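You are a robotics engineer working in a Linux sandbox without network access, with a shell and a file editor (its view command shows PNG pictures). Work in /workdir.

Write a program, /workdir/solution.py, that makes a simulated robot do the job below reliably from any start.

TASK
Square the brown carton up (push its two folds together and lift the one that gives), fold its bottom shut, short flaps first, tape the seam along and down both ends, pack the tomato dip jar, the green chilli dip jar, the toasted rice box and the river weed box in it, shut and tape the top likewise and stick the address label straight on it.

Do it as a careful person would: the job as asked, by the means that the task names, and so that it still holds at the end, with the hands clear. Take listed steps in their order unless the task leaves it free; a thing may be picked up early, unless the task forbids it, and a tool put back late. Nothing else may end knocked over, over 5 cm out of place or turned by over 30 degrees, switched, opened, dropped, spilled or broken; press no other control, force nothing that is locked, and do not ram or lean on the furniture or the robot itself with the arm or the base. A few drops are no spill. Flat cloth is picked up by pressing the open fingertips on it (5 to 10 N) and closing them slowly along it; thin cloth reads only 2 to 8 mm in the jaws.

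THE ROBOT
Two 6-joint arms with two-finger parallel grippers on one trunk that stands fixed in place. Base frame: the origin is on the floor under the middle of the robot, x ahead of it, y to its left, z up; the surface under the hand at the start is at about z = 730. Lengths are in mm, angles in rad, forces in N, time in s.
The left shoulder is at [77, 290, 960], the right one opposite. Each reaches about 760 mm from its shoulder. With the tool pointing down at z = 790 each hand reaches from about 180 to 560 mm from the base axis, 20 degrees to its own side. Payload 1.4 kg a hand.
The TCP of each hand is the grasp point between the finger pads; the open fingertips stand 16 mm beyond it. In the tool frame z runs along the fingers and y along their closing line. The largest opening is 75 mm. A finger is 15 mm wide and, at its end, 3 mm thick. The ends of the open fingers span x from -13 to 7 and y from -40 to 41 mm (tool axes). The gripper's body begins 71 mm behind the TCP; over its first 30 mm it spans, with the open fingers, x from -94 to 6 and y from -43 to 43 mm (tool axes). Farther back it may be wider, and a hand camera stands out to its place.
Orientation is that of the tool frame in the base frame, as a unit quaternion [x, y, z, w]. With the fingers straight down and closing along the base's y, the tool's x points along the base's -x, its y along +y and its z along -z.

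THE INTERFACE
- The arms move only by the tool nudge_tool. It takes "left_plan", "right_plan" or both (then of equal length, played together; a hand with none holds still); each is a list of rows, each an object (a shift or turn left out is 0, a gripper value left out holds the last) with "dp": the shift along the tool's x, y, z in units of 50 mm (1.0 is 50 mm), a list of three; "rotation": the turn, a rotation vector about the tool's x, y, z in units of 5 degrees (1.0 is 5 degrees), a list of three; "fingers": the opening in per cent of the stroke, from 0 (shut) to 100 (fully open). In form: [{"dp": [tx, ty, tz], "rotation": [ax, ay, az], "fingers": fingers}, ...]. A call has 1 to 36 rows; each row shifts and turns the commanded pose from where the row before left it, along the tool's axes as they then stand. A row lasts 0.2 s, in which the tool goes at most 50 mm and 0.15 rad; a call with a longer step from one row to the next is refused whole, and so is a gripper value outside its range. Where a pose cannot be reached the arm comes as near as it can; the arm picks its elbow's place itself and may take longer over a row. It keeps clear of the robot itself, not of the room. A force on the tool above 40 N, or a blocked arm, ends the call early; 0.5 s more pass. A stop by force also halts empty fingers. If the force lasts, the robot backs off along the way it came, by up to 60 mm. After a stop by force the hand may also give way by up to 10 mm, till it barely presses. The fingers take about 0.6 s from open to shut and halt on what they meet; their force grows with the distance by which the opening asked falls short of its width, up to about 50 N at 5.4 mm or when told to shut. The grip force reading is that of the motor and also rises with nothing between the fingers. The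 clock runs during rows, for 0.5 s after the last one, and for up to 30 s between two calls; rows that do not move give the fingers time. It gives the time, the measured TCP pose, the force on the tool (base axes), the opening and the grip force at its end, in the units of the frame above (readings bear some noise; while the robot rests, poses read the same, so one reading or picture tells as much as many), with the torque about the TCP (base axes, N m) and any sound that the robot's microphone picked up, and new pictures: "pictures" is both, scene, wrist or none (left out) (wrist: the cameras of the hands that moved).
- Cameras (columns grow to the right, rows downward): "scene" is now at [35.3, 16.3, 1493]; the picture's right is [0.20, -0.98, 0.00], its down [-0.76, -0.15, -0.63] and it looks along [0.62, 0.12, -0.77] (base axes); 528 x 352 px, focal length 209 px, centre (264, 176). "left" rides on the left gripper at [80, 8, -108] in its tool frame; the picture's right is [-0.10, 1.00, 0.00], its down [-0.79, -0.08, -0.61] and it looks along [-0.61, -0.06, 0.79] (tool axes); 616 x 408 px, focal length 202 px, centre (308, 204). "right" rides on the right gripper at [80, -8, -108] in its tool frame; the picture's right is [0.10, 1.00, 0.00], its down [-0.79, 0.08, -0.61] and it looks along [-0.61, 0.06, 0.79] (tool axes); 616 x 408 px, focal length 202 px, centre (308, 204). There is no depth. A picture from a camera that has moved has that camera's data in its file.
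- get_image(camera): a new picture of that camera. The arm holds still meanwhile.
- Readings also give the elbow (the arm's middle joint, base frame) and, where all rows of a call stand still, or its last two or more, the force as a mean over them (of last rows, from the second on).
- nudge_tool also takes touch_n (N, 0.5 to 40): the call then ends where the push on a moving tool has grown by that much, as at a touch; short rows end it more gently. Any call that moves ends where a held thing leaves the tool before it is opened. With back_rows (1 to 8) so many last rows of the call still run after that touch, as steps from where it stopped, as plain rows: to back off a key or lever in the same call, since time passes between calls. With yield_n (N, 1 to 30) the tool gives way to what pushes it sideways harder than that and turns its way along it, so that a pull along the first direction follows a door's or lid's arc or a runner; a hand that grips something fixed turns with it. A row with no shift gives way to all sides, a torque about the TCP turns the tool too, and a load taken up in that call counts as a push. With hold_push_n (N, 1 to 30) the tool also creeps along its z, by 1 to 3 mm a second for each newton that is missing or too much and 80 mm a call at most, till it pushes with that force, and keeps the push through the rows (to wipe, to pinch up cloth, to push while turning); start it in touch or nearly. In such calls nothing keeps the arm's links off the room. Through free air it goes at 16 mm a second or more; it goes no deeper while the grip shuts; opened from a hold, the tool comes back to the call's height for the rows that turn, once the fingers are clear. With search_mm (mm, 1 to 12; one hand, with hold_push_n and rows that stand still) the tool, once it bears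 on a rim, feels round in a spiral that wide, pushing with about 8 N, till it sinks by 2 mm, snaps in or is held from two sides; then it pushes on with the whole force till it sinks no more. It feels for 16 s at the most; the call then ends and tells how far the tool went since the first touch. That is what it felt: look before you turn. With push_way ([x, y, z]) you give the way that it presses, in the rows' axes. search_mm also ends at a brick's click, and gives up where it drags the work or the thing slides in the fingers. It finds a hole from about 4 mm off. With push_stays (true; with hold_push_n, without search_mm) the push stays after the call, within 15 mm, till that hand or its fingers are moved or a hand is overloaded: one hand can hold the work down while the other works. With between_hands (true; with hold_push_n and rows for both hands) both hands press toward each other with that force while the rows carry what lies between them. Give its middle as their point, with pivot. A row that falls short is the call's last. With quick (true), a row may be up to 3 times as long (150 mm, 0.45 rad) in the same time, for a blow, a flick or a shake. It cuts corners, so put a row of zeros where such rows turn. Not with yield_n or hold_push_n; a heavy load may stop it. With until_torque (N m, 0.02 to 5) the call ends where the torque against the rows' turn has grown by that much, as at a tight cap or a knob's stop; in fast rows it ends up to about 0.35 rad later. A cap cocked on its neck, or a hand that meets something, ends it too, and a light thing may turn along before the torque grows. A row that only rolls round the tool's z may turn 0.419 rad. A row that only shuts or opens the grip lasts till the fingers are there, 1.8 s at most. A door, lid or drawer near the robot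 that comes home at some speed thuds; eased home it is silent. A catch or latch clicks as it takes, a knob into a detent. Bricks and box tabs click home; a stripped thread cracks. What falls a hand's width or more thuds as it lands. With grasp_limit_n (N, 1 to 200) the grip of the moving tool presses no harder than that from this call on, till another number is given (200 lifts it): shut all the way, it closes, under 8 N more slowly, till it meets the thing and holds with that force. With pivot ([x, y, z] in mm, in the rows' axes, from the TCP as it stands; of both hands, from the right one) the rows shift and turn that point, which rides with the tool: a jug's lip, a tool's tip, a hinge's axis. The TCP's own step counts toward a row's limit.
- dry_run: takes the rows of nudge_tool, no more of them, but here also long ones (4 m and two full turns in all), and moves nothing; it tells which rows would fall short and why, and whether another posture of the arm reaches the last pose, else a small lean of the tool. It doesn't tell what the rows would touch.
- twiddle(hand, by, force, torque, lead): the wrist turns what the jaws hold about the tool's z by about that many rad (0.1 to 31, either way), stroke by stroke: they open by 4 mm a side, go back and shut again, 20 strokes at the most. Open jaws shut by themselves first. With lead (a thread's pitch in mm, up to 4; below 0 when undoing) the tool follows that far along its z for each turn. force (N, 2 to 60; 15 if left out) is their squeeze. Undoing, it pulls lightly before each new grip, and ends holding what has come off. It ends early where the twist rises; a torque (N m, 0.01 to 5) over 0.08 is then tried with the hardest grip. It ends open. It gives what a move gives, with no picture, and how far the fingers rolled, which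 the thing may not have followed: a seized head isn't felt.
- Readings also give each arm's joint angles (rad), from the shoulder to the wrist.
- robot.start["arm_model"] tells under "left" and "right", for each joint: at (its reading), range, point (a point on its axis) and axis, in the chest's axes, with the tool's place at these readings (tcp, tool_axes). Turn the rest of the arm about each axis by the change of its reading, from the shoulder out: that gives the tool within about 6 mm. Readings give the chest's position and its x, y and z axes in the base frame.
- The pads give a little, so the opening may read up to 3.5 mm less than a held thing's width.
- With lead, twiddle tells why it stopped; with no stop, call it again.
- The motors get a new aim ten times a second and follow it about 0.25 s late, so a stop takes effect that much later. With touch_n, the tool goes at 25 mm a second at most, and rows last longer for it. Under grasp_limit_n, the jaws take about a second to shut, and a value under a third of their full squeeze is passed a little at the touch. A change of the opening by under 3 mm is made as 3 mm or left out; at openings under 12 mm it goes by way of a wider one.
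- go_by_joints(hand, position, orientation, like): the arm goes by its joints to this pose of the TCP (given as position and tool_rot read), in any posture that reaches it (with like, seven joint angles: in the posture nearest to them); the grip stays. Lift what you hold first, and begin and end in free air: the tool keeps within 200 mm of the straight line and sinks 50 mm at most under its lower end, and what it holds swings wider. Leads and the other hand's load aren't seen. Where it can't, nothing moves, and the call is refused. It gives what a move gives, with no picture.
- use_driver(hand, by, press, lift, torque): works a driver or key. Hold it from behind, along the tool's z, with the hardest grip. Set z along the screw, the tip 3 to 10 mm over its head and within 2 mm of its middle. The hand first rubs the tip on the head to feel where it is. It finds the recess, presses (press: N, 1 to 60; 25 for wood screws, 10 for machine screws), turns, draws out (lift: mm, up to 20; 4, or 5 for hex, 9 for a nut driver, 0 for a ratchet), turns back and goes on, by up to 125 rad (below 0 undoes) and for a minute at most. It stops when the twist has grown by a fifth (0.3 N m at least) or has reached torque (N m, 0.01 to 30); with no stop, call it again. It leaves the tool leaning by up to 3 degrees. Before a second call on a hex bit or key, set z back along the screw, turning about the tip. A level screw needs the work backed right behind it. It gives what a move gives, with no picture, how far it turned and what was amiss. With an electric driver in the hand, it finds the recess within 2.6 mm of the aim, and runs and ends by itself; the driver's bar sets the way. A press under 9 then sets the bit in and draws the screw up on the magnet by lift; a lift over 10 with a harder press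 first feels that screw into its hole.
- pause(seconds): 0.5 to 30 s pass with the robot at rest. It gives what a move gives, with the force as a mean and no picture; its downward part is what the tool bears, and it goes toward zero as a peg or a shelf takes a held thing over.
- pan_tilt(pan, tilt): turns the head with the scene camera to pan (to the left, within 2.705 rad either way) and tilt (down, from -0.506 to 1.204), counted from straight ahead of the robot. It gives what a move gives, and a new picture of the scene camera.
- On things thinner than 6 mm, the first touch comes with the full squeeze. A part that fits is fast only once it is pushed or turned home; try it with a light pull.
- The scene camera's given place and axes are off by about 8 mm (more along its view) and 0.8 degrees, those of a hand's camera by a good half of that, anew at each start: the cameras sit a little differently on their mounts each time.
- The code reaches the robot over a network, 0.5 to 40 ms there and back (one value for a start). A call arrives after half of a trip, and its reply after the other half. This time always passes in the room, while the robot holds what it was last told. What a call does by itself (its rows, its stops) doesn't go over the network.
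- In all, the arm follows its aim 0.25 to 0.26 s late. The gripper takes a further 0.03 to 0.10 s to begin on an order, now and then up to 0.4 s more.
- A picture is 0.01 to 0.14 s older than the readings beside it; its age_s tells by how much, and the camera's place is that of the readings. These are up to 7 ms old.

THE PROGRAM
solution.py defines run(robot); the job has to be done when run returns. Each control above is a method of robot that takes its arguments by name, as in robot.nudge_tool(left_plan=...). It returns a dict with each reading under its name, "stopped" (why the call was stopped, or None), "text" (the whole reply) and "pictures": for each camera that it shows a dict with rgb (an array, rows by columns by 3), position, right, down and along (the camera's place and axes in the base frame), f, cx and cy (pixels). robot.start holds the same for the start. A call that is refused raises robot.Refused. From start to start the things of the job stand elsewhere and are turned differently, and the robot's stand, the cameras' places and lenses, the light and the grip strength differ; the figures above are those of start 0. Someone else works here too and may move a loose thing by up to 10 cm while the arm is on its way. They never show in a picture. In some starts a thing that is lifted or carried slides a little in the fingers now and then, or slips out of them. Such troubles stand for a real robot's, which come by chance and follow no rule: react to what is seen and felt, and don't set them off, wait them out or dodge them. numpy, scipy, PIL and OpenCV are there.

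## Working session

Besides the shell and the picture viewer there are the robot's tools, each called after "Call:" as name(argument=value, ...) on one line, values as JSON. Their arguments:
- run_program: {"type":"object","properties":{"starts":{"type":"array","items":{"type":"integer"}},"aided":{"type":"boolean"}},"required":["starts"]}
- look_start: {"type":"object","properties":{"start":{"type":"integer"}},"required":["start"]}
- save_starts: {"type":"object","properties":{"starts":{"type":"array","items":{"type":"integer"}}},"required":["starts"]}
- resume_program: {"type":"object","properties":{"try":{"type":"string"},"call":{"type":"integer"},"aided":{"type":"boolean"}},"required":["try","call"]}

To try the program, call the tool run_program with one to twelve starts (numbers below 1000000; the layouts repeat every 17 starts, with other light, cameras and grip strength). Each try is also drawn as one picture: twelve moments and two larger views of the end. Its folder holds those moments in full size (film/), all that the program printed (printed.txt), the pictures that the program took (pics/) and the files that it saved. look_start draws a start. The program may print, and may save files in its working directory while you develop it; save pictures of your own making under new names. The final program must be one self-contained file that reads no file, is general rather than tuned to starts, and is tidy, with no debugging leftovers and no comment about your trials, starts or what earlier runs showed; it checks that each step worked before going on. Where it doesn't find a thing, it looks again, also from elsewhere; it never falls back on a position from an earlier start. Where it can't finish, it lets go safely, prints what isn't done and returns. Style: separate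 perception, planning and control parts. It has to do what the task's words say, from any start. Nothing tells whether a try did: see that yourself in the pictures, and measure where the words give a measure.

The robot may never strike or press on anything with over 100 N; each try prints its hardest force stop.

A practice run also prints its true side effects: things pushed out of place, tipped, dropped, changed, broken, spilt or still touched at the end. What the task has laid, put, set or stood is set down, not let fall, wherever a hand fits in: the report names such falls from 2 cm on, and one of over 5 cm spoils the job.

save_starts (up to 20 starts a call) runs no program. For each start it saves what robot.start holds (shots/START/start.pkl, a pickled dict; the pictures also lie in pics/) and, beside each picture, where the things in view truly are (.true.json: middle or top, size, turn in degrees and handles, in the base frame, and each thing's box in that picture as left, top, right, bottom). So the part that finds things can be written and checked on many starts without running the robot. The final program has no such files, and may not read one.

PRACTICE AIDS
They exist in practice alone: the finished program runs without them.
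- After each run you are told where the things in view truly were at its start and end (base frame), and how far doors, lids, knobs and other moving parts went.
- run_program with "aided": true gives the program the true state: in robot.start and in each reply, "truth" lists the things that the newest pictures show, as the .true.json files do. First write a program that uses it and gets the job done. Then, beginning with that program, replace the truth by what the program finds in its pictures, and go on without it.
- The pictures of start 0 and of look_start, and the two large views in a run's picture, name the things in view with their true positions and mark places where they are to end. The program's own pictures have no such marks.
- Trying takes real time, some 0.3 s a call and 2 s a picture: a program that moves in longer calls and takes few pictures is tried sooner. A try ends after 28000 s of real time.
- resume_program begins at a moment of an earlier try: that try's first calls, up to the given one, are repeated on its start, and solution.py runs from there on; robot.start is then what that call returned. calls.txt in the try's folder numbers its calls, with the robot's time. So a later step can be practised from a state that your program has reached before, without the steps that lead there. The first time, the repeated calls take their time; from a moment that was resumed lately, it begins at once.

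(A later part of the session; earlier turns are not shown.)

```bash
cd /workdir && cat src/30_planning.py src/35_plans.py
```

```text
# ======================================================================
# Planning
# ======================================================================

def hand_balls(opening):
    """Balls (x, y, z, radius) that fill the gripper, in the tool's frame; fingertips first."""
    balls = []
    for z, xs, out, radius in ((13, (-9, 2), 1.5, 3), (4, (-14, -6, 2), 1.5, 4), (-10, (-25, -12, 0), 2, 6),
                               (-28, (-44, -24, -3), 5, 9), (-55, (-80, -57, -33, -8), 11, 14)):
        balls += [(x, side * (opening / 2 + out), z, radius) for side in (1, -1) for x in xs]
    balls += [(x, y, -84, 16) for x in (-80, -56, -32, -8) for y in (-29, 0, 29)]
    balls += [(-44, 0, z, 31) for z in (-115, -140, -170)]
    balls += [(x, 0, -118, 10) for x in (0, 25, 50)] + [(86, 0, -116, 24)]
    return np.array(balls, float)


TIP_BALLS, FINGER_BALLS = 10, 22
ARM_RADII = vec(34, 44, 36, 36, 38, 40, 58, 42, 42)


def body_balls(model, q, opening, held=None):
    """Centres and radii of the balls that fill an arm and what it holds."""
    tool, points, directions = model.links(q)
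    hand = hand_balls(opening)
    hand = hand if held is None else np.vstack([hand, held])
    centres = tool.p[..., None, :] + hand[:, :3] @ np.swapaxes(tool.R, -1, -2)
    shoulder, elbow, wrist, swivel = np.moveaxis(points[..., 1:5, :], -2, 0)
    arm = [swivel - 68 * model.chain.side * directions[..., 4, :]]
    arm += [wrist + (elbow - wrist) * part for part in (0, 0.2, 0.4, 0.6, 0.8, 1)]
    arm += [elbow + (shoulder - elbow) * part for part in (0.3, 0.6)]
    return np.concatenate([centres, np.stack(arm, -2)], -2), np.concatenate([hand[:, 3], ARM_RADII])


def distance_to(solids, centres, radii):
    """The least distance of each set of balls from some solids."""
    least = np.full(centres.shape[:-2], 200.0)
    low, high = centres.min(tuple(range(centres.ndim - 1))), centres.max(tuple(range(centres.ndim - 1)))
    for solid in solids:
        reach = np.abs(solid.pose.R) @ solid.half + 120
        if (solid.pose.p + reach > low).all() and (solid.pose.p - reach < high).all():
            least = np.minimum(least, (solid.distance(centres) - radii).min(-1))
    return least


def distance_between(first, second):
    """The least distance between two sets of balls."""
    (a, a_radii), (b, b_radii) = first, second
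    squares = (a ** 2).sum(-1)[..., None] + (b ** 2).sum(-1)[..., None, :] - 2 * a @ np.swapaxes(b, -1, -2)
    return (np.sqrt(np.maximum(squares, 0)) - a_radii[:, None] - b_radii).min((-1, -2))


class Space:
    """The room as one arm finds it.

    The whole arm keeps off the solids, and off the balls of the other arm. The first
    few balls of the fingers, and what the hand holds, may touch what is near."""
    BODY = [Solid(Pose((-20, 0, 868)), (390, 1000, 56)), Solid(Pose((0, 0, 1200)), (80, 80, 620), True)]

    def __init__(self, model, opening, solids, near=(), other=None, held=None, free_balls=TIP_BALLS):
        self.model, self.opening, self.other, self.held = model, opening, other, held
        self.solids, self.near, self.free_balls = [*self.BODY, *solids], list(near), free_balls

    def balls(self, q):
        return body_balls(self.model, q, self.opening, self.held)

    def clearance(self, q):
        centres, radii = self.balls(q)
        least = distance_to(self.solids, centres, radii)
        if self.near:
            rest = np.r_[self.free_balls:len(hand_balls(0)), -len(ARM_RADII):0]
            least = np.minimum(least, distance_to(self.near, centres[..., rest, :], radii[rest]))
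        if self.other is not None:
            least = np.minimum(least, distance_between((centres, radii), self.other) - 10)
        return least

    def passable(self, a, b, floor):
        count = 2 + int(np.abs((b - a) * vec(500, 500, 400, 260, 200, 110)).sum() / 22)
        q = np.linspace(a, b, count)
        return (self.clearance(q) >= floor(q)).all()

    def route(self, start, goal):
        """Joint waypoints from start to goal through free air, with room to spare if there is any."""
        try:
            return self.route_with(18.0, start, goal)
        except Trouble:
            return self.route_with(6.0, start, goal)

    def route_with(self, margin, start, goal):
        ends = np.array([start, goal])
        places, slack = self.model.forward(ends), np.minimum(self.clearance(ends), margin) - 1.5

        def floor(q):
            length, angle = places.gap(self.model.forward(q)[:, None])
            return np.minimum(margin, (slack + 0.1 * (length + 100 * angle)).min(1))

        if self.passable(start, goal, floor):
            return [goal]
        outs, ins = self.escapes(start, floor), self.escapes(goal, floor)
        ways = sorted(([start, a, b, goal] for a in outs for b in ins), key=lambda way: norm(np.diff(way, axis=0)).sum())
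        for way in ways:
            if self.passable(way[1], way[2], floor):
                return self.shortened(way, floor)
        way = self.grow_trees(*[max(side, key=lambda q: self.clearance(q)) for side in (outs, ins)], floor)
        return self.shortened([start, *way, goal], floor)

    def escapes(self, q, floor):
        """A posture itself, and those that are freely reached from it by backing and rising."""
        pose = self.model.forward(q)
        back, up = vec((0, 60, 40, 0, 60, 0), (70, 0, 70, 140, 140, 220))
        joints, margin = self.model.inverse(pose.backed(back[:, None]).moved(up[:, None] * Z))
        return [q] + [other for other in joints[margin > 0.03] if self.passable(q, other, floor)]

    def grow_trees(self, start, goal, floor):
        trees, random = [([start], [None]), ([goal], [None])], np.random.default_rng(0)
        low = np.maximum(np.minimum(start, goal) - 0.9, self.model.chain.low + 0.1)
        high = np.minimum(np.maximum(start, goal) + 0.9, self.model.chain.high - 0.1)

        def extend(tree, target, step):
            nodes, parents = tree
            i = int(np.argmin(norm(np.array(nodes) - target)))
            q = nodes[i] + (target - nodes[i]) * min(1, step / (norm(target - nodes[i]) + 1e-9))
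            if not self.passable(nodes[i], q, floor):
                return False
            nodes.append(q)
            parents.append(i)
            return True

        def branch(tree):
            i, way = len(tree[0]) - 1, []
            while i is not None:
                way.append(tree[0][i])
                i = tree[1][i]
            return way

        for n in range(600):
            one, other = trees[n % 2], trees[1 - n % 2]
            target = random.uniform(low, high)
            if n % 4 < 2:
                target = np.clip(random.normal(one[0][random.integers(len(one[0]))], 0.25), low, high)
            if extend(one, target, 0.4) and extend(other, one[0][-1], 9):
                return branch(trees[0])[::-1] + branch(trees[1])[1:]
        raise Trouble("no free way for the arm was found")

    def shortened(self, way, floor):
        short, i = [], 0
        while i < len(way) - 1:
            i = next(j for j in range(len(way) - 1, i, -1) if j == i + 1 or self.passable(way[i], way[j], floor))
            short.append(way[i])
        return short


class Demand:
    """Rows of tool poses that an arm has to reach, with so much room (mm) and so much play (rad)."""

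    def __init__(self, space, poses, room=15.0, play=0.25):
        self.space, self.room = space, room
        self.q, margin = space.model.inverse(Pose.stack(poses, 1))
        self.suppleness = np.minimum(margin.min(1) / play, 1)
        self.suppleness[np.abs(np.diff(self.q, axis=1)).max((1, 2), initial=0) > 2.0] = -1

    def roominess(self, rows):
        return self.space.clearance(self.q[rows]).min(1) / self.room


def ranked(demands, cost, count=1):
    """The best few rows that meet all demands, each with its score: 1 at best, less its cost."""
    merit = np.min([demand.suppleness for demand in demands], 0)
    cost = np.broadcast_to(cost, merit.shape)
    order = np.nonzero((merit > 0) & np.isfinite(cost))[0]
    order, best = order[np.argsort((cost - merit)[order], kind="stable")], []
    for first in range(0, len(order), 60):
        rows = order[first:first + 60]
        if len(best) == count and (merit - cost)[rows[0]] <= best[-1][1]:
            break
        for demand in demands:
            if len(rows):
                merit[rows] = np.minimum(merit[rows], demand.roominess(rows))
                rows = rows[merit[rows] > 0]
        best = sorted(best + list(zip(rows, (merit - cost)[rows])), key=lambda pair: -pair[1])[:count]
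    return best


def best_of(options, what):
    """The rest of the option whose first item, its score, is the highest."""
    if not options:
        raise Trouble(f"no way was found to {what}")
    return max(options, key=lambda option: option[0])[1:]


def choose(what, demands, cost):
    return best_of([(score, row) for row, score in ranked(demands, cost)], what)[0]


class Touch:
    """A fingertip on a point of a thing. The point is in the thing's frame, the tool's R in the room's."""

    def __init__(self, point, R, tip):
        self.point, self.R, self.tip = point, R, tip

    def pose(self, frame, shift=0):
        return tip_pose(frame(self.point) + shift, self.R, self.tip)


class Hold:
    """A grip on a thing: the tool's pose in the thing's frame, and the opening and the length of the way in."""

    def __init__(self, arm, pose, opening, way_in):
        self.arm, self.pose, self.opening, self.way_in = arm, pose, opening, way_in

    def hover(self, frame):
        return (frame * self.pose).backed(self.way_in)


def aims(arm, point, pitches, swings=range(-45, 46, 15), rolls=range(-120, 121, 20)):
    """Orientations of a tool near a point, counted from the plane that the arm works in."""
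    pitch, swing, roll = grid(pitches, swings, rolls)
    return down(heading(point - arm.model.chain.base), pitch) @ rx(swing) @ rz(roll)


def slipperiness(R, way):
    """A cost for pushing along a way with the fingers' smooth back edge."""
    return 4 * np.maximum(0, -0.05 - apply(np.swapaxes(R, -1, -2), way)[..., 0])


def slide(start, goal, part, haste=1.0):
    """Poses part of the way along the table from a start to goals. Haste lets the shift outrun the turn."""
    turn = wrap(heading(goal.R[..., 0]) - heading(start.R[:, 0]))
    return Pose(start.p + (goal.p - start.p) * np.minimum(1, part * haste)[..., None], rz(part * turn) @ start.R)


class Planner:
    """Chooses places for things, and ways for the hands that are within reach and free."""
    PARKS = {"left": Pose((230, 430, 1000), down(20, 20)), "right": Pose((130, -560, 1000), down(-70, 20))}

    def __init__(self, world, left, right):
        self.world, self.left, self.right = world, left, right

    def other(self, arm):
        return self.left if arm is self.right else self.right

    def space(self, arm, opening=None, put=(), touch=(), skip=(), other="as it is", **options):
        """An arm's room, with some things put elsewhere, some to be touched and some left out."""
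        things = {**self.world.things, **{thing.name: thing for thing in put}}
        left_out = [*skip, *[thing.name for thing in touch]]
        return Space(arm.model, arm.opening if opening is None else opening,
                     [solid for name, thing in things.items() if name not in left_out for solid in thing.solids()],
                     [solid for thing in touch for solid in thing.solids()],
                     self.other(arm).balls() if isinstance(other, str) else other, arm.held, **options)

    def lookouts(self, arm, point, count, distances, room):
        """Postures from which a hand's camera sees a point, as unlike each other as can be."""
        random, n = np.random.default_rng(0), 1500 + 400 * count
        eye = point + unit(np.column_stack([random.uniform(-1.3, 0.4, n), random.uniform(-1.3, 1.3, n), np.ones(n)])
                           ) * random.uniform(*distances, (n, 1))
        R = axes(point - eye, vec(1, 0.01, 0.02)) @ rz(random.uniform(0, 360, n)) @ rx(-random.uniform(10, 28, n))
        demand = Demand(self.space(arm), [Pose(eye, R) * arm.model.mount().inverse()], room, 0.15)
        q = demand.q[demand.suppleness >= 1, 0][demand.roominess(demand.suppleness >= 1) >= 1]
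        if not len(q):
            raise Trouble("no place to look from was found")
        weights = vec(1.5, 1.5, 1.5, 1, 1, 0.6)
        picks = [np.argmin(norm((q - (arm.q_goal if count == 1 else q.mean(0))) * weights))]
        while len(picks) < count:
            picks.append(np.argmax(norm((q[:, None] - q[picks]) * weights).min(1)))
        return list(q[picks])

    def press(self, arm, point, frames, space):
        """A shut fingertip that presses down on a point of a thing, in each of the thing's frames."""
        R = aims(arm, frames[0](point), range(0, 81, 10))
        touch = Touch(point, R, foremost(R, -Z))
        poses = [touch.pose(frames[0], 30 * Z)] + [touch.pose(frame) for frame in frames]
        cost = 0.8 * (1 + R[:, 2, 2]) + slipperiness(R, -Z)
        return [(Touch(point, R[row], touch.tip[row]), score) for row, score in ranked([Demand(space, poses, 10)], cost)]

    # ---------------------------------------------------------------- places for the carton

    def work_place(self):
        """Where the carton stands for the work: x runs along it to the right, y away from the robot."""
        x, y, yaw = grid(range(400, 580, 10), range(-260, -80, 10), (-46, -52, -58))
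        places = on_table(x, y, yaw)[:, None]
        foot = places(np.column_stack(grid((-108, 0, 108), (-78, 78), (20,))))
        sweep = places(np.column_stack(grid((-128, 0, 128), (-90, 40, 160), (20,))))
        fixed = self.world.solids("table", "carton", *[good.name for good in GOODS])
        cost = np.hypot(x - 480, y + 160) + np.abs(yaw + 52) * 2
        cost += 4 * np.maximum(0, 15 - self.world.table.inset(foot).min(1))
        cost += 2 * np.maximum(0, 25 - distance(fixed, sweep).min(1))
        return places[np.argmin(cost), 0]

    def work_room(self, place):
        """The room that goods have to leave free for the standing carton, and for taking up the gun."""
        return [block((-128, 128), (-100, 170), (0, 200)).placed(place),
                block((-230, 130), (-150, 130), (0, 200)).placed(self.world["tape gun"].pose)]

    @staticmethod
    def flat_frame(carton_pose):
        """The frame on the table under the flat carton's middle."""
        return carton_pose.moved(75 * carton_pose.R[..., 0] + (TABLE - carton_pose.p[..., 2:]) * Z)

    @staticmethod
    def squaring_room(start, goal, haste):
        """The room that the flat carton sweeps on its way, and that the hands need beside it."""
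        sweep = [block((-186, 186), (-129, 129), (0, 200)).placed(slide(start, goal, np.array(part), haste))
                 for part in np.linspace(0.1, 1, 10)]
        return sweep * bool(start.gap(goal)[0] + start.gap(goal)[1] > 0.01) + [
            block((-268, 268), (-129, 129), (0, 200)).placed(goal)]

    @staticmethod
    def fold_tool(frame, side, pitch, x, z):
        """Shut fingers that lean against the left (-1) or the right (1) fold."""
        return frame * tip_pose(np.stack(np.broadcast_arrays(x, 0.0, z), -1),
                                rx(pitch) @ axes(vec(-side * sin(24), 0, -cos(24)), -Y))

    def fold_demands(self, frames, pitch_left, pitch_right, skip):
        spaces = [self.space(arm, 0, touch=[World.TOP], skip=skip, other=None, free_balls=FINGER_BALLS)
                  for arm in (self.left, self.right)]
        lefts = [self.fold_tool(frames, -1, pitch_left, x, z) for x, z in ((-200, 2), (-180, 2), (-225, 50))]
        rights = [self.fold_tool(frames, 1, pitch_right, x, z) for x, z in ((200, 2), (135, 110), (10, 150), (10, 60))]
        return [Demand(spaces[0], lefts, 10, 0.15), Demand(spaces[1], rights, 10, 0.15)]

    def fold_pitches(self, frame):
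        """How far each hand pitches forward to square the carton where it lies, or None if it cannot."""
        pitch_left, pitch_right = grid((0, 8, 16), (0, 8, 16))
        demands = self.fold_demands(frame, pitch_left, pitch_right, ["carton"])
        if self.world.table.inset(frame(vec((-205, -30, 0), (205, -30, 0)))).min() > 0:
            for row, score in ranked(demands, (pitch_left + pitch_right) / 100):
                if score > 0.25:
                    return pitch_left[row], pitch_right[row]
        return None

    def squaring_place(self):
        """The flat frame at which to square the carton, and the haste of the way there."""
        carton, goods = self.world["carton"], self.world.goods()
        start = self.flat_frame(carton.pose)
        x, y, yaw, haste, pitch = grid(range(360, 541, 20), range(-280, -59, 20), range(-120, -59, 10), (1, 3), (0, 8))
        goals = on_table(x, y, yaw)
        outline = start.local(carton.pose(carton.outline()))
        fixed = self.world.solids("table", "carton", *[good.name for good in goods])
        room, crowded = np.full(len(x), 50.0), np.zeros((len(x), len(goods)))
        for part in np.linspace(0.125, 1, 8):
            frames = slide(start, goals, part, haste)[:, None]
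            room = np.minimum(room, distance(fixed, frames(outline)).min(1) - min(15, 100 * part - 15))
            local = frames.local(vec(*[good.pose.p for good in goods]).reshape(-1, 3))
            crowded = np.maximum(crowded, block((-186, 186), (-129, 129), (-9, 9)).distance(local) < 32)
        crowded = np.maximum(crowded, block((-268, 268), (-129, 129), (-9, 9)).distance(local) < 32)
        inset = self.world.table.inset(goals[:, None](vec((-205, -50, 0), (205, -50, 0)))).min(1)
        length, angle = start.gap(goals)
        cost = length / 600 + angle / 4 + 0.2 * crowded.sum(1) + pitch / 60 + np.abs(yaw + 90) / 200 + haste / 100
        cost += np.maximum(0, -room) / 10 + np.maximum(0, 25 - inset) / 25
        demands = self.fold_demands(goals, pitch, 0 * pitch, ["carton", *[good.name for good in goods]])
        for demand in demands:
            demand.room = 22
        row = choose("square the carton", demands, cost)
        return goals[row], haste[row]

    def carton_drag(self, start, goal):
        """A fingertip of each hand on the flat carton, to drag it from one flat frame to another."""
        frames = [slide(start, goal, np.array(part)) for part in (0, 0.5, 1)]
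        carton, best = self.world["carton"], []
        points = np.column_stack(grid(range(-140, 141, 35), (-80, -40, 0, 40, 80), (8,)))
        places = np.array([frame(points) for frame in frames])
        points, places = (array[..., self.world.table.inset(places).min(0) > 20, :] for array in (points, places))
        first, second = (index.astype(int) for index in grid(range(len(points)), range(len(points))))
        reach = [norm((places - arm.model.chain.base)[..., :2]).max(0) for arm in (self.left, self.right)]
        cost = np.abs(norm(points[first] - points[second]) - 190) + 0.5 * norm(points[first] + points[second])
        cost += 0.5 * np.maximum(0, reach[0][first] - 480) + 0.5 * np.maximum(0, reach[1][second] - 480)
        cost += np.maximum(0, 140 - (places[:, first, 1] - places[:, second, 1]).min(0))
        for i in np.argsort(cost)[:6]:
            room = {"touch": [World.TOP], "skip": [carton.name], "free_balls": FINGER_BALLS}
            for right, merit in self.press(self.right, points[second[i]], frames, self.space(self.right, 0, other=None, **room)):
                balls = self.right.balls([right.pose(frame) for frame in frames[:1] + frames], 0)
                for left, score in self.press(self.left, points[first[i]], frames, self.space(self.left, 0, other=balls, **room)):
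                    best.append((min(merit, score) - cost[i] / 300, {self.left: left, self.right: right}))
        return best_of(best, "drag the carton")[0]

    # ---------------------------------------------------------------- holding the carton by a flap

    @staticmethod
    def flap_grips(along, slant, flip, depth=53.0):
        """Tool poses in a flap's frame, with the fingers astride it and pointing at its hinge but for a slant."""
        return Pose(np.stack(np.broadcast_arrays(along, depth, 0.0), -1), rz(slant) @ axes(-Y, X) @ rz(flip))

    @staticmethod
    def upending(carton, goal, part):
        """The carton on its way from lying to standing, with its lowest edge just clear of the table."""
        pose = carton.pose.towards(goal, part)
        ends = [carton.HALF[1] if carton.flaps["front", end] > 45 else 123.5 for end in Carton.ENDS]
        lowest = pose(np.column_stack(grid((-108, 108), (-ends[0], ends[1]), (-78, 78))))[:, 2].min()
        return pose.moved((TABLE + min(25, 100 * part) - lowest) * Z)

    def stopovers(self, place):
        """The work place, and then other free places for the standing carton, the nearest first."""
        x, y, yaw = grid(range(-80, 41, 40), range(-60, 61, 40), (0, 25, 50))
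        places = Pose(place.p + np.column_stack([x, y, 0 * x]), rz(yaw) @ place.R)
        foot = places[:, None](np.column_stack(grid((-108, -54, 0, 54, 108), (-78, 0, 78), (20,))))
        room = np.minimum(distance(self.world.solids("table", "carton"), foot) - 10, self.world.table.inset(foot) - 5).min(1)
        order = np.argsort(np.hypot(x, y) + 2 * yaw)
        return [place] + [places[i] for i in order if room[i] > 0]

    def upend(self, end, place):
        """How a hand takes the lying carton by its upper long flap to stand it with that end up.

        Returns the wall, the hold in the flap's frame, the flap's bend at the start, and the goal."""
        carton, options = self.world["carton"], []
        wall = max(("front", "back"), key=lambda name: carton.flap(name, end, 0).p[2])
        along, slant, flip, bend = grid(range(-45, 46, 15), range(-70, 71, 10), (0, 180), (-12, -20, -28, -35))
        bend, grips = np.minimum(bend, carton.flaps[wall, end]), self.flap_grips(along, slant, flip)
        entry = Pose((carton.flap(wall, end) * grips).p, (carton.flap(wall, end, bend) * grips).R)
        for arm in (self.left, self.right):
            demand = Demand(self.space(arm, 70, other=None), [entry.backed(back) for back in (55, 25, 0)], 8, 0.15)
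            found = ranked([demand], -bend / 150 + np.abs(along) / 300 + np.abs(slant) / 500, 120)
            rows, merit = np.array([row for row, _ in found], int), np.array([score for _, score in found])
            for k, stop in enumerate(self.stopovers(place)[:24] * bool(found)):
                goal = carton.standing(stop, end)
                way = [carton.at(self.upending(carton, goal, part)).flap(wall, end, bend[rows] * max(0, 1 - 3 * part))
                       * grips[rows] for part in (0, 0.17, 0.33, 0.67, 1)]
                final = carton.at(goal).flap(wall, end, 0) * grips[rows]
                demand = Demand(self.space(arm, 26, skip=[carton.name], other=None), way + [final, final.backed(60)], 12, 0.15)
                options += [(score - 0.3 * (k > 0) - k / 200, Hold(arm, grips[rows[i]], 70, 55), bend[rows[i]], goal)
                            for i, score in ranked([demand], -merit)]
        return (wall, *best_of(options, "stand the carton up"))

    def shift(self, end, goal):
        """The wall and the hold by which to carry the standing carton by an upper flap to a goal."""
        carton, options = self.world["carton"], []
        along, slant, flip = grid((-30, 0, 30), range(-70, 71, 10), (0, 180))
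        grips = self.flap_grips(along, slant, flip)
        for wall in Carton.HINGE:
            way = [carton.at(carton.pose.towards(goal, part)).flap(wall, end) * grips for part in (0, 0.5, 1)]
            for arm in (self.left, self.right) * bool(abs(carton.flaps[wall, end]) < 25):
                demands = [Demand(self.space(arm, 40, other=None), [way[0].backed(55), way[0]], 8),
                           Demand(self.space(arm, 40, skip=[carton.name], other=None),
                                  [pose.moved(20 * Z) for pose in way] + [way[-1].backed(55)])]
                options += [(score - 0.1 * (wall in ("left", "right")), wall, Hold(arm, grips[row], 40, 55))
                            for row, score in ranked(demands, np.abs(along) / 200 + np.abs(slant) / 500)]
        return best_of(options, "carry the carton")

    # ---------------------------------------------------------------- the goods

    @staticmethod
    def good_grips(good):
        """Tool poses in a good's frame, and what each costs."""
        height = 2 * good.shape[0].half[2]
        if isinstance(good, Jar):
            yaw, pitch = grid(range(0, 360, 15), (-30, -20, -10, 0, 15, 30, 45, 55, 62))
            along = 0 * yaw
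        else:
            yaw, pitch, along = grid((90, 270), (-30, -20, -10, 0, 15, 30, 40, 48, 55), (-24, -12, 0, 12, 24))
        place = np.stack([0 * yaw, along, height - 4 + 0 * yaw], -1)
        return Pose(place, down(yaw, pitch)), np.abs(pitch) / 150 + np.abs(along) / 120

    def picks(self, good, arm, count):
        """The best few holds of a hand on a good, each with its score."""
        grips, cost = self.good_grips(good)
        poses, found = good.pose * grips, []
        for opening, penalty in ((75, 0), (2 * good.shape[0].half[0] + 12, 0.1)):
            demand = Demand(self.space(arm, opening, skip=[good.name], other=None),
                            [poses.backed(70), poses.backed(35), poses, poses.moved(30 * Z)], 10, 0.2)
            found += [(Hold(arm, grips[row], opening, 70), score) for row, score in ranked([demand], cost + penalty, count)]
        return sorted(found, key=lambda pair: -pair[1])[:count]

    def free_spots(self, good, rooms):
        """Poses on the table for a good, clear of all else and of some rooms, and what each costs."""
        table = self.world.table
        x, y, yaw = grid(np.arange(50 - table.half[0], table.half[0], 25), np.arange(table.half[1] - 50, -table.half[1], -25),
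                         (0,) if isinstance(good, Jar) else (0,))
        points = table.pose(np.column_stack([x, y, 0 * x + 5]))
        radius = norm(good.shape[0].half[:2]) if isinstance(good, Packet) else 28
        gap = np.minimum(distance(self.world.solids("table", good.name), points) - 16, distance(rooms, points)) - radius
        keep = (gap > 0) & (table.inset(points) > radius + 8)
        return points[keep] - 5 * Z, norm(points[keep] - good.pose.p) / 800 + np.maximum(0, 20 - gap[keep]) / 80

    def move_away(self, good, rooms):
        """A hold on a good and a pose for it outside some rooms, or None if no hand can take it."""
        points, costs = self.free_spots(good, rooms)
        spot, turn = grid(range(len(points)), range(-90, 91, 15))
        spot, best = spot.astype(int), []
        goals = Pose(points[spot], rz(turn) @ good.pose.R)
        for arm in (self.left, self.right):
            for hold, merit in self.picks(good, arm, 5):
                poses = goals * hold.pose
                demand = Demand(self.space(arm, hold.opening, skip=[good.name], other=None),
                                [poses.moved(30 * Z), poses, poses.backed(60)], 15, 0.3)
                best += [(score + merit, hold, goals[row]) for row, score in ranked([demand], costs[spot] + np.abs(turn) / 900)]
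        return max(best, key=lambda option: option[0])[1:] if best else None
```

```bash
cd /workdir && cat src/40_control.py src/45_eyes.py src/50_hands.py
```

```text
# ======================================================================
# Control
# ======================================================================

class Arm:
    """One arm's state: what it was told, and where it truly is."""

    def __init__(self, name, start):
        self.name = name
        chain = Chain(name, start["arm_model"][name])
        reading = self.reading(start)
        self.model = ArmModel(chain, reading.inverse() * View(name, start["pictures"][name]).given)
        self.read(start)
        self.fingers = 100 * min(1, self.width / 75)
        self.load, self.held, self.holds = (0.0, np.zeros(3)), None, None
        self.forget_command()

    def reading(self, reply):
        rotation = Rotation.from_quat(reply[self.name + "_tool_rot"]).as_matrix()
        return Pose(reply[self.name + "_position"], rotation)

    def read(self, reply):
        chain = self.model.chain
        q = np.array(reply[self.name + "_joint angles"])[chain.JOINTS]
        self.read_pose = self.reading(reply)
        self.q_read = q + np.clip(chain.inverse(self.read_pose)[0] - q, -0.001, 0.001)
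        self.force = np.array(reply[self.name + "_ft_force"], float)
        self.width = reply[self.name + "_grip_width"]

    def forget_command(self):
        """Take the arm's present place for its command."""
        self.command, self.q_command = self.read_pose, self.q_read
        self.q_goal = self.model.true_joints(self.q_read)
        self.lead, self.push = np.zeros(6), np.zeros(3)
        self.trim, self.adrift, self.told_fingers = np.zeros(6), True, None

    def carrying(self, q):
        """How far the joints must lead to bear what the hand holds."""
        weight, at = self.load
        return self.model.torques(q, weight * Z, at) * self.model.GIVE if weight else 0

    @property
    def q_flexed(self):
        """The read joints, with the links' flex under the present load."""
        model = self.model
        load = (self.q_command - self.q_read) * model.STIFFNESS
        load -= np.clip(load, -0.04 * model.STIFFNESS ** 0.6, 0.04 * model.STIFFNESS ** 0.6)
        return self.q_read + model.sag(self.q_read) - load * model.FLEX

    @property
    def q(self):
        return self.q_flexed + self.model.calibration[:6]

    @property
    def pose(self):
        return self.model.forward(self.q)

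    @property
    def goal(self):
        return self.model.forward(self.q_goal)

    @property
    def busy(self):
        return self.holds is not None or bool(self.push.any())

    @property
    def opening(self):
        """The opening that the fingers have, or will have."""
        return max(self.width, 0.75 * self.fingers)

    def balls(self, poses=None, opening=None):
        """The balls that fill the arm at its goal, or at each of some poses."""
        q = self.q_goal if poses is None else self.model.inverse(Pose.stack(poses))[0]
        return body_balls(self.model, q, self.opening if opening is None else opening, self.held)

    def error(self, at=FINGERTIP):
        """The force that would bring a point of the tool to its goal."""
        return self.model.stiffness(self.q, at) @ (self.goal(at) - self.pose(at))

    def bearable(self, push, at=FINGERTIP):
        """A force, cut to what the arm can exert without being taken for blocked."""
        return push * min(1, 76 / (norm(np.linalg.solve(self.model.stiffness(self.q, at), push)) + 1e-6))

    @property
    def lag(self):
        """From where the tool is to where it should be."""
        return self.goal.p - self.pose.p


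class Go:
    """A waypoint: a pose or joint angles, the opening in mm, and a force to exert."""

    def __init__(self, to=None, opening=None, push=None, at=FINGERTIP):
        self.to, self.opening, self.push, self.at = to, opening, push, at


class Rig:
    """Moves the arms in true coordinates and takes calibrated pictures."""

    def __init__(self, robot):
        self.robot = robot
        self.left, self.right = Arm("left", robot.start), Arm("right", robot.start)
        self.arms = {"left": self.left, "right": self.right}
        self.calibration = Calibration({name: arm.model for name, arm in self.arms.items()})
        self.balances = {name: View(name, picture).balance() for name, picture in robot.start["pictures"].items()}
        self.heard = ""

    def call(self, control, **arguments):
        try:
            reply = getattr(self.robot, control)(**arguments)
        except self.robot.Refused as refusal:
            raise Trouble(f"the robot refused a call: {refusal}") from None
        if "left_position" in reply:
            for arm in self.arms.values():
                arm.read(reply)
        self.heard += "".join(line for line in reply["text"].splitlines() if line.startswith("heard"))
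        return reply

    def look(self, camera):
        view = View(camera, self.call("get_image", camera=camera)["pictures"][camera])
        if camera in self.arms:
            view.q, view.opening = self.arms[camera].q_flexed, self.arms[camera].width
        view.pose = self.calibration.camera(view)
        view.cast, view.table_level = self.balances[camera]
        view.blockers = np.vstack([np.column_stack(body_balls(arm.model, arm.q, arm.width, arm.held))
                                   for arm in self.arms.values()])
        return view

    def move(self, left=None, right=None, speed=150, spin=0.6, rest=0, **options):
        """Lead one or both arms through waypoints together."""
        ways = {arm: way if isinstance(way, list) else [way]
                for arm, way in ((self.left, left), (self.right, right)) if way is not None}
        steps = {arm: [(arm.q_goal, arm.lead, arm.fingers)] for arm in ways}
        for i in range(max(map(len, ways.values()))):
            legs = {arm: way[i] if i < len(way) else Go() for arm, way in ways.items()}
            legs = {arm: leg if isinstance(leg, Go) else Go(leg) for arm, leg in legs.items()}
            count = max(self.rows_needed(arm, steps[arm][-1], leg, speed / 5, spin / 5)
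                        for arm, leg in legs.items())
            for arm, leg in legs.items():
                steps[arm] += self.interpolate(arm, steps[arm][-1], leg, count)
                arm.push = arm.push if leg.push is None else leg.push
        steps = {arm: rows[1:] + rows[-1:] * rest for arm, rows in steps.items()}
        for first in range(0, len(next(iter(steps.values()))), 36):
            self.play({arm: rows[first:first + 36] for arm, rows in steps.items()}, options)

    @staticmethod
    def lead_for(arm, q, leg, lead):
        if leg.push is None:
            return lead
        return arm.model.torques(q, leg.push, leg.at) * arm.model.GIVE

    @staticmethod
    def joints_along(arm, q, leg, parts):
        if leg.to is None:
            return np.tile(q, (len(parts), 1))
        if isinstance(leg.to, np.ndarray):
            return q + (leg.to - q) * parts[:, None]
        joints, margin = arm.model.inverse(arm.model.forward(q).towards(leg.to, parts))
        if margin[parts > 0].min() < -0.08:
            raise Trouble(f"the {arm.name} hand cannot reach a place")
        return joints

    def rows_needed(self, arm, before, leg, shift, angle):
        q, lead, _ = before
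        parts = np.linspace(0, 1, 9)
        joints = self.joints_along(arm, q, leg, parts)
        joints = joints + lead + (self.lead_for(arm, joints, leg, lead) - lead) * parts[:, None]
        poses = arm.model.forward(joints)
        length, turned = 8 * np.max(poses[:-1].gap(poses[1:]), 1)
        swing = 8 * np.abs(np.diff(joints, axis=0)).max()
        return max(1, int(np.ceil(max(length / shift, turned / angle, swing / 0.25) - 1e-6)))

    def interpolate(self, arm, before, leg, count):
        q, lead, fingers = before
        if leg.opening is not None:
            fingers = float(np.clip(leg.opening / 0.75, 0, 100))
        parts = np.arange(1, count + 1) / count
        joints = self.joints_along(arm, q, leg, parts)
        leads = lead + (self.lead_for(arm, joints, leg, lead) - lead) * parts[:, None]
        return [(q, lead, fingers) for q, lead in zip(joints, leads)]

    def play(self, steps, options):
        plans, ends = {}, {}
        for arm, rows in steps.items():
            plan, command, fingers, chain = [], arm.command, arm.told_fingers, arm.model.chain
            for q, lead, opening in rows:
                q_command = np.clip(arm.model.read_joints(q) + lead + arm.carrying(q) + arm.trim,
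                                    chain.low + 0.003, chain.high - 0.003)
                pose = chain.forward(q_command)
                length, angle = command.gap(pose)
                pose = command.towards(pose, min(1, 49 / (length + 1e-6), 0.148 / (angle + 1e-6)))
                step = command.inverse() * pose
                plan.append({"dp": (step.p / 50).tolist(),
                             "rotation": (np.degrees(log_rot(step.R)) / 5).tolist()})
                if opening != fingers:
                    plan[-1]["fingers"] = fingers = opening
                command = pose
            plans[arm.name + "_plan"], ends[arm] = plan, (command, q_command, *rows[-1])
        reply = self.call("nudge_tool", **plans, **options)
        stopped = reply["stopped"] or ("out of reach" if "out of reach" in reply["text"] else None)
        for arm, end in ends.items():
            arm.command, arm.q_command, arm.q_goal, arm.lead, arm.fingers = end
            arm.told_fingers = arm.fingers
            if stopped:
                arm.forget_command()
        if stopped:
            raise Trouble(f"a move ended early: {stopped}")

    def anchor(self, arm):
        """In free air, give the command as an absolute pose: stops and limits make it drift."""
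        arm.trim, arm.adrift = np.zeros(6), False
        arm.q_command = arm.model.read_joints(arm.q_goal) + arm.carrying(arm.q_goal)
        arm.command = arm.model.chain.forward(arm.q_command)
        self.call("go_by_joints", hand=arm.name, position=arm.command.p.tolist(),
                  orientation=Rotation.from_matrix(arm.command.R).as_quat().tolist(),
                  like=np.insert(arm.q_command, 2, 0).tolist())

    def settle(self, *arms, within=1.0, tries=3):
        """In free air, make up for friction and load till the tools are at their goals."""
        for _ in range(tries):
            late = [arm for arm in arms if np.linalg.norm(arm.lag) > within]
            if not late:
                return
            for arm in late:
                arm.trim = np.clip(arm.trim + 0.9 * (arm.q_goal - arm.q), -0.2, 0.2)
            self.move(**{arm.name: Go() for arm in late})

    def bear(self, **legs):
        """Change the forces of tools that rest on something, in steps that the robot allows."""
        arms = {self.arms[name]: leg for name, leg in legs.items()}
        before = {arm: arm.push for arm in arms}
        lead = max(norm(np.linalg.solve(arm.model.stiffness(arm.q, leg.at), leg.push - arm.push))
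                   for arm, leg in arms.items())
        for part in np.linspace(0, 1, 2 + int(lead / 26))[1:]:
            self.move(speed=120, **{arm.name: Go(leg.to, leg.opening, before[arm] + (leg.push - before[arm]) * part, leg.at)
                                    for arm, leg in arms.items()})

    def grip(self, arm, opening, **options):
        self.move(**{arm.name: Go(opening=opening)}, rest=1, **options)


class Eyes:
    """Takes pictures and keeps the world up to date with them."""
    HEAD = ((-0.25, 0.95), (0.3, 0.85), (-0.8, 1.0))

    def __init__(self, rig, world):
        self.rig, self.world = rig, world

    def screened(self, views, name):
        for view in views:
            view.screens = self.world.solids("table", "surroundings", "label feeder", name)
        return views

    def allowed(self, name):
        """A test for places at which a thing of that name may be."""
        others = self.world.solids("table", "surroundings", "carton", name)
        return lambda point: self.world.table.in_use(point) and (
            name == "address label" or distance(others, vec(*point[:2], TABLE + 20)) > 0)

    def search(self, view, thing):
        fit = search(self.screened([view], thing.name)[0], thing, self.allowed(thing.name))
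        return fit and fit.thing

    def fit(self, views, thing, spread=leeway(10, 6), reach=20):
        """The thing near where it is thought to be, or None."""
        fit = Fit(self.screened(views, thing.name), thing, spread, reach)
        return fit if fit.quality > 0.6 and fit.count > 10 else None

    def find(self, thing, *arms, spread=leeway(10, 6)):
        """A thing as some hands' cameras and the scene camera show it now, or None."""
        views = [self.rig.look(arm.name) for arm in arms]
        fit = self.fit(views, thing, spread) if views and not isinstance(thing, Carton) else None
        if fit is None or fit.count < 25:
            views.append(self.rig.look("scene"))
            fit = self.fit(views, thing, spread)
        for view in views[::-1] * (fit is None):
            guess = self.search(view, thing)
            fit = guess and self.fit(views, guess, spread)
            if fit:
                break
        return fit and self.world.put(fit.thing)

    def find_table(self):
        """Find the table and what can be seen on it. Returns the picture."""
        for pan, tilt in self.HEAD:
            self.rig.call("pan_tilt", pan=pan, tilt=tilt)
            view = self.rig.look("scene")
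            try:
                self.world.set_table(Table(view))
            except Trouble:
                continue
            for kind in (Carton(), Gun(), Label(), *GOODS):
                self.discover(view, kind)
            return view
        raise Trouble("the table was not found")

    def discover(self, view, kind):
        thing = self.search(view, kind)
        if isinstance(thing, Carton):
            thing = right_way_round(view, thing)
        if isinstance(thing, Label):
            thing = thing.at(thing.pose * Pose(R=rz(180 * (thing.pose.R[:, 1] @ self.world.table.pose.R[:, 0] < 0))))
            self.world.put(thing.feeder())
        return thing and self.world.put(thing)

    def calibrate(self, first, views):
        """Calibrate with the things that stayed put from a first scene picture to now. False if the carton did not."""
        last, things = self.rig.look("scene"), []
        for name in ("carton", "tape gun", "address label", *[good.name for good in GOODS]):
            fit = name in self.world.things and self.fit([last], self.world[name])
            if fit and norm(fit.change[:2]) < 6 and abs(fit.change[5]) < 0.15:
                things.append(self.world[name])
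            elif name == "carton":
                return False
        views, before = [first, *views], first.pose
        first.screens = []
        if len(self.rig.calibration.fit(views, things[:1], 18)) < 0.6 * len(views):
            return False
        for thing in things[1:]:
            thing.pose = Pose(first.at_height(first.project(thing.pose.p, before)[0], thing.pose.p[2]), thing.pose.R)
        for doubt in (5, 2):
            self.rig.calibration.fit(views, things, doubt)
        if "address label" in self.world.things:
            self.world.put(self.world["address label"].feeder())
        for arm in self.rig.arms.values():
            arm.q_goal = arm.model.true_joints(arm.q_command)
        return True


class Hands:
    """The moves that all steps are made of."""

    def __init__(self, rig):
        self.rig, self.left, self.right = rig, rig.left, rig.right
        self.world = World()
        self.eyes, self.plan = Eyes(rig, self.world), Planner(self.world, rig.left, rig.right)

    def move(self, arm, way, **options):
        self.rig.move(**{arm.name: way}, **options)

    def move_all(self, ways, **options):
        self.rig.move(**{arm.name: way for arm, way in ways.items()}, **options)

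    def go(self, arm, to, opening=None, **room):
        """Take a hand through free air to a pose or a posture."""
        q = to if isinstance(to, np.ndarray) else arm.model.inverse(to)[0]
        widest = arm.opening if opening is None else max(opening, arm.opening)
        if np.abs(q - arm.q_goal).max() < 0.01 and opening is None:
            return
        way = self.plan.space(arm, widest, **room).route(arm.q_goal, q)
        self.move(arm, [Go(posture, opening) for posture in way], speed=230, spin=0.7)
        if arm.adrift or np.abs(arm.q_goal - arm.q + arm.trim).max() > 0.02 or arm.trim.any():
            self.rig.anchor(arm)

    def park(self, *arms):
        for arm in arms:
            self.go(arm, Planner.PARKS[arm.name])

    def locate(self, thing, *arms, **options):
        """A thing as it is now. If it is not seen, the hands make way and then look for it themselves."""
        seen = self.eyes.find(thing, *arms, **options)
        idle = [arm for arm in (self.right, self.left) if not arm.busy]
        if not seen and idle:
            self.park(*idle)
            seen = self.eyes.find(thing, **options)
        for arm in idle * (not seen):
            for q in self.plan.lookouts(arm, thing.pose.p, 2, (220, 380), 30):
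                self.go(arm, q)
                seen = seen or self.eyes.find(thing, arm, **options)
            self.park(arm)
            if seen:
                break
        if not seen:
            raise Trouble(f"the {thing.name} was not found")
        return seen

    def approach(self, name, plan, **options):
        """Bring hands to their places before a thing, anew if it is then seen elsewhere.

        The plan takes the thing and gives what was chosen, and a function that gives for
        the thing a waypoint for each hand. Returns the thing and what was chosen."""
        for _ in range(4):
            thing = self.world[name]
            chosen, hover = plan(thing)
            legs = hover(thing)
            self.park(*[arm for arm in (self.left, self.right) if arm not in legs and not arm.busy])
            for arm, leg in legs.items():
                self.go(arm, leg.to, leg.opening)
            goals = [arm.q_goal for arm in legs]
            seen = self.locate(thing, *legs, **options)
            length, angle = thing.pose.gap(seen.pose)
            if length < 14 and angle < 0.14 and all(arm.q_goal is q for arm, q in zip(legs, goals)):
                self.move_all(hover(seen), speed=80)
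                self.rig.settle(*legs)
                return seen, chosen
        raise Trouble(f"the {name} does not stay in its place")

    def drag(self, start, goal, touches, force):
        """Press fingertips on a thing that they hover over, and lead its frame from a start to a goal."""
        def legs(frame, height, pushes):
            return {arm.name: Go(touch.pose(frame, height * Z), push=pushes[arm], at=touch.tip) for arm, touch in touches.items()}
        weight = {arm: -force * Z for arm in touches}
        self.rig.move(**legs(start, 0, {arm: 0 * Z for arm in touches}), speed=50)
        self.rig.bear(**legs(start, 0, weight))
        count = 1 + int(max(norm(goal(touch.point) - start(touch.point)) for touch in touches.values()) / 30)
        frames = [slide(start, goal, part) for part in np.linspace(0, 1, count + 1)]
        friction = dict.fromkeys(touches, 0.4 * force)
        for before, after in zip(frames, frames[1:]):
            ways = {arm: unit(after(touch.point) - before(touch.point) + 1e-6 * X) for arm, touch in touches.items()}
            self.rig.move(**legs(after, 0, {arm: weight[arm] + friction[arm] * ways[arm] for arm in touches}), speed=80)
            for arm, touch in touches.items():
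                friction[arm] = np.clip(friction[arm] + 0.7 * arm.error(touch.tip) @ ways[arm], 0, force)
        self.rig.bear(**{arm.name: Go(arm.pose, push=0 * Z, at=touch.tip) for arm, touch in touches.items()})
        self.move_all({arm: arm.goal.moved(30 * Z) for arm in touches})

    def grasp(self, thing, hold):
        """Close in on a thing that the hand hovers before, and grip it."""
        arm, pose = hold.arm, thing.pose * hold.pose
        self.move(arm, pose.backed(20), speed=110)
        self.rig.settle(arm, within=1.5, tries=1)
        self.move(arm, pose, speed=60)
        self.rig.grip(arm, 0)

    def pick(self, good, hold):
        arm = hold.arm
        self.grasp(good, hold)
        if abs(arm.width - 2 * good.shape[0].half[0] + 4) > 9:
            self.release(hold)
            raise Trouble(f"the grip missed the {good.name}")
        hold = Hold(arm, good.pose.inverse() * arm.pose, hold.opening, hold.way_in)
        arm.holds, arm.held = (good, hold), good.balls(arm.pose)
        del self.world.things[good.name]
        self.move(arm, arm.pose.moved(30 * Z), speed=80)
        return hold

    def set_down(self, good, hold, goal, height=30):
        """Carry a good to a pose and let it go there."""
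        arm, pose = hold.arm, goal * hold.pose
        self.go(arm, pose.moved(height * Z))
        self.rig.settle(arm, within=1.5)
        self.move(arm, pose.moved(-3 * Z), speed=50)
        self.release(hold)
        return self.world.put(good.at(goal))

    def release(self, hold):
        arm = hold.arm
        self.rig.grip(arm, hold.opening)
        arm.holds, arm.held, arm.load = None, None, (0.0, np.zeros(3))
        self.move(arm, arm.goal.backed(hold.way_in), speed=110)

    def grip_card(self, hold):
        self.rig.grip(hold.arm, 0)
        if not 1.0 < hold.arm.width < 6:
            self.release(hold)
            raise Trouble("the grip missed the flap")
        hold.arm.holds = (self.world["carton"], hold)
```

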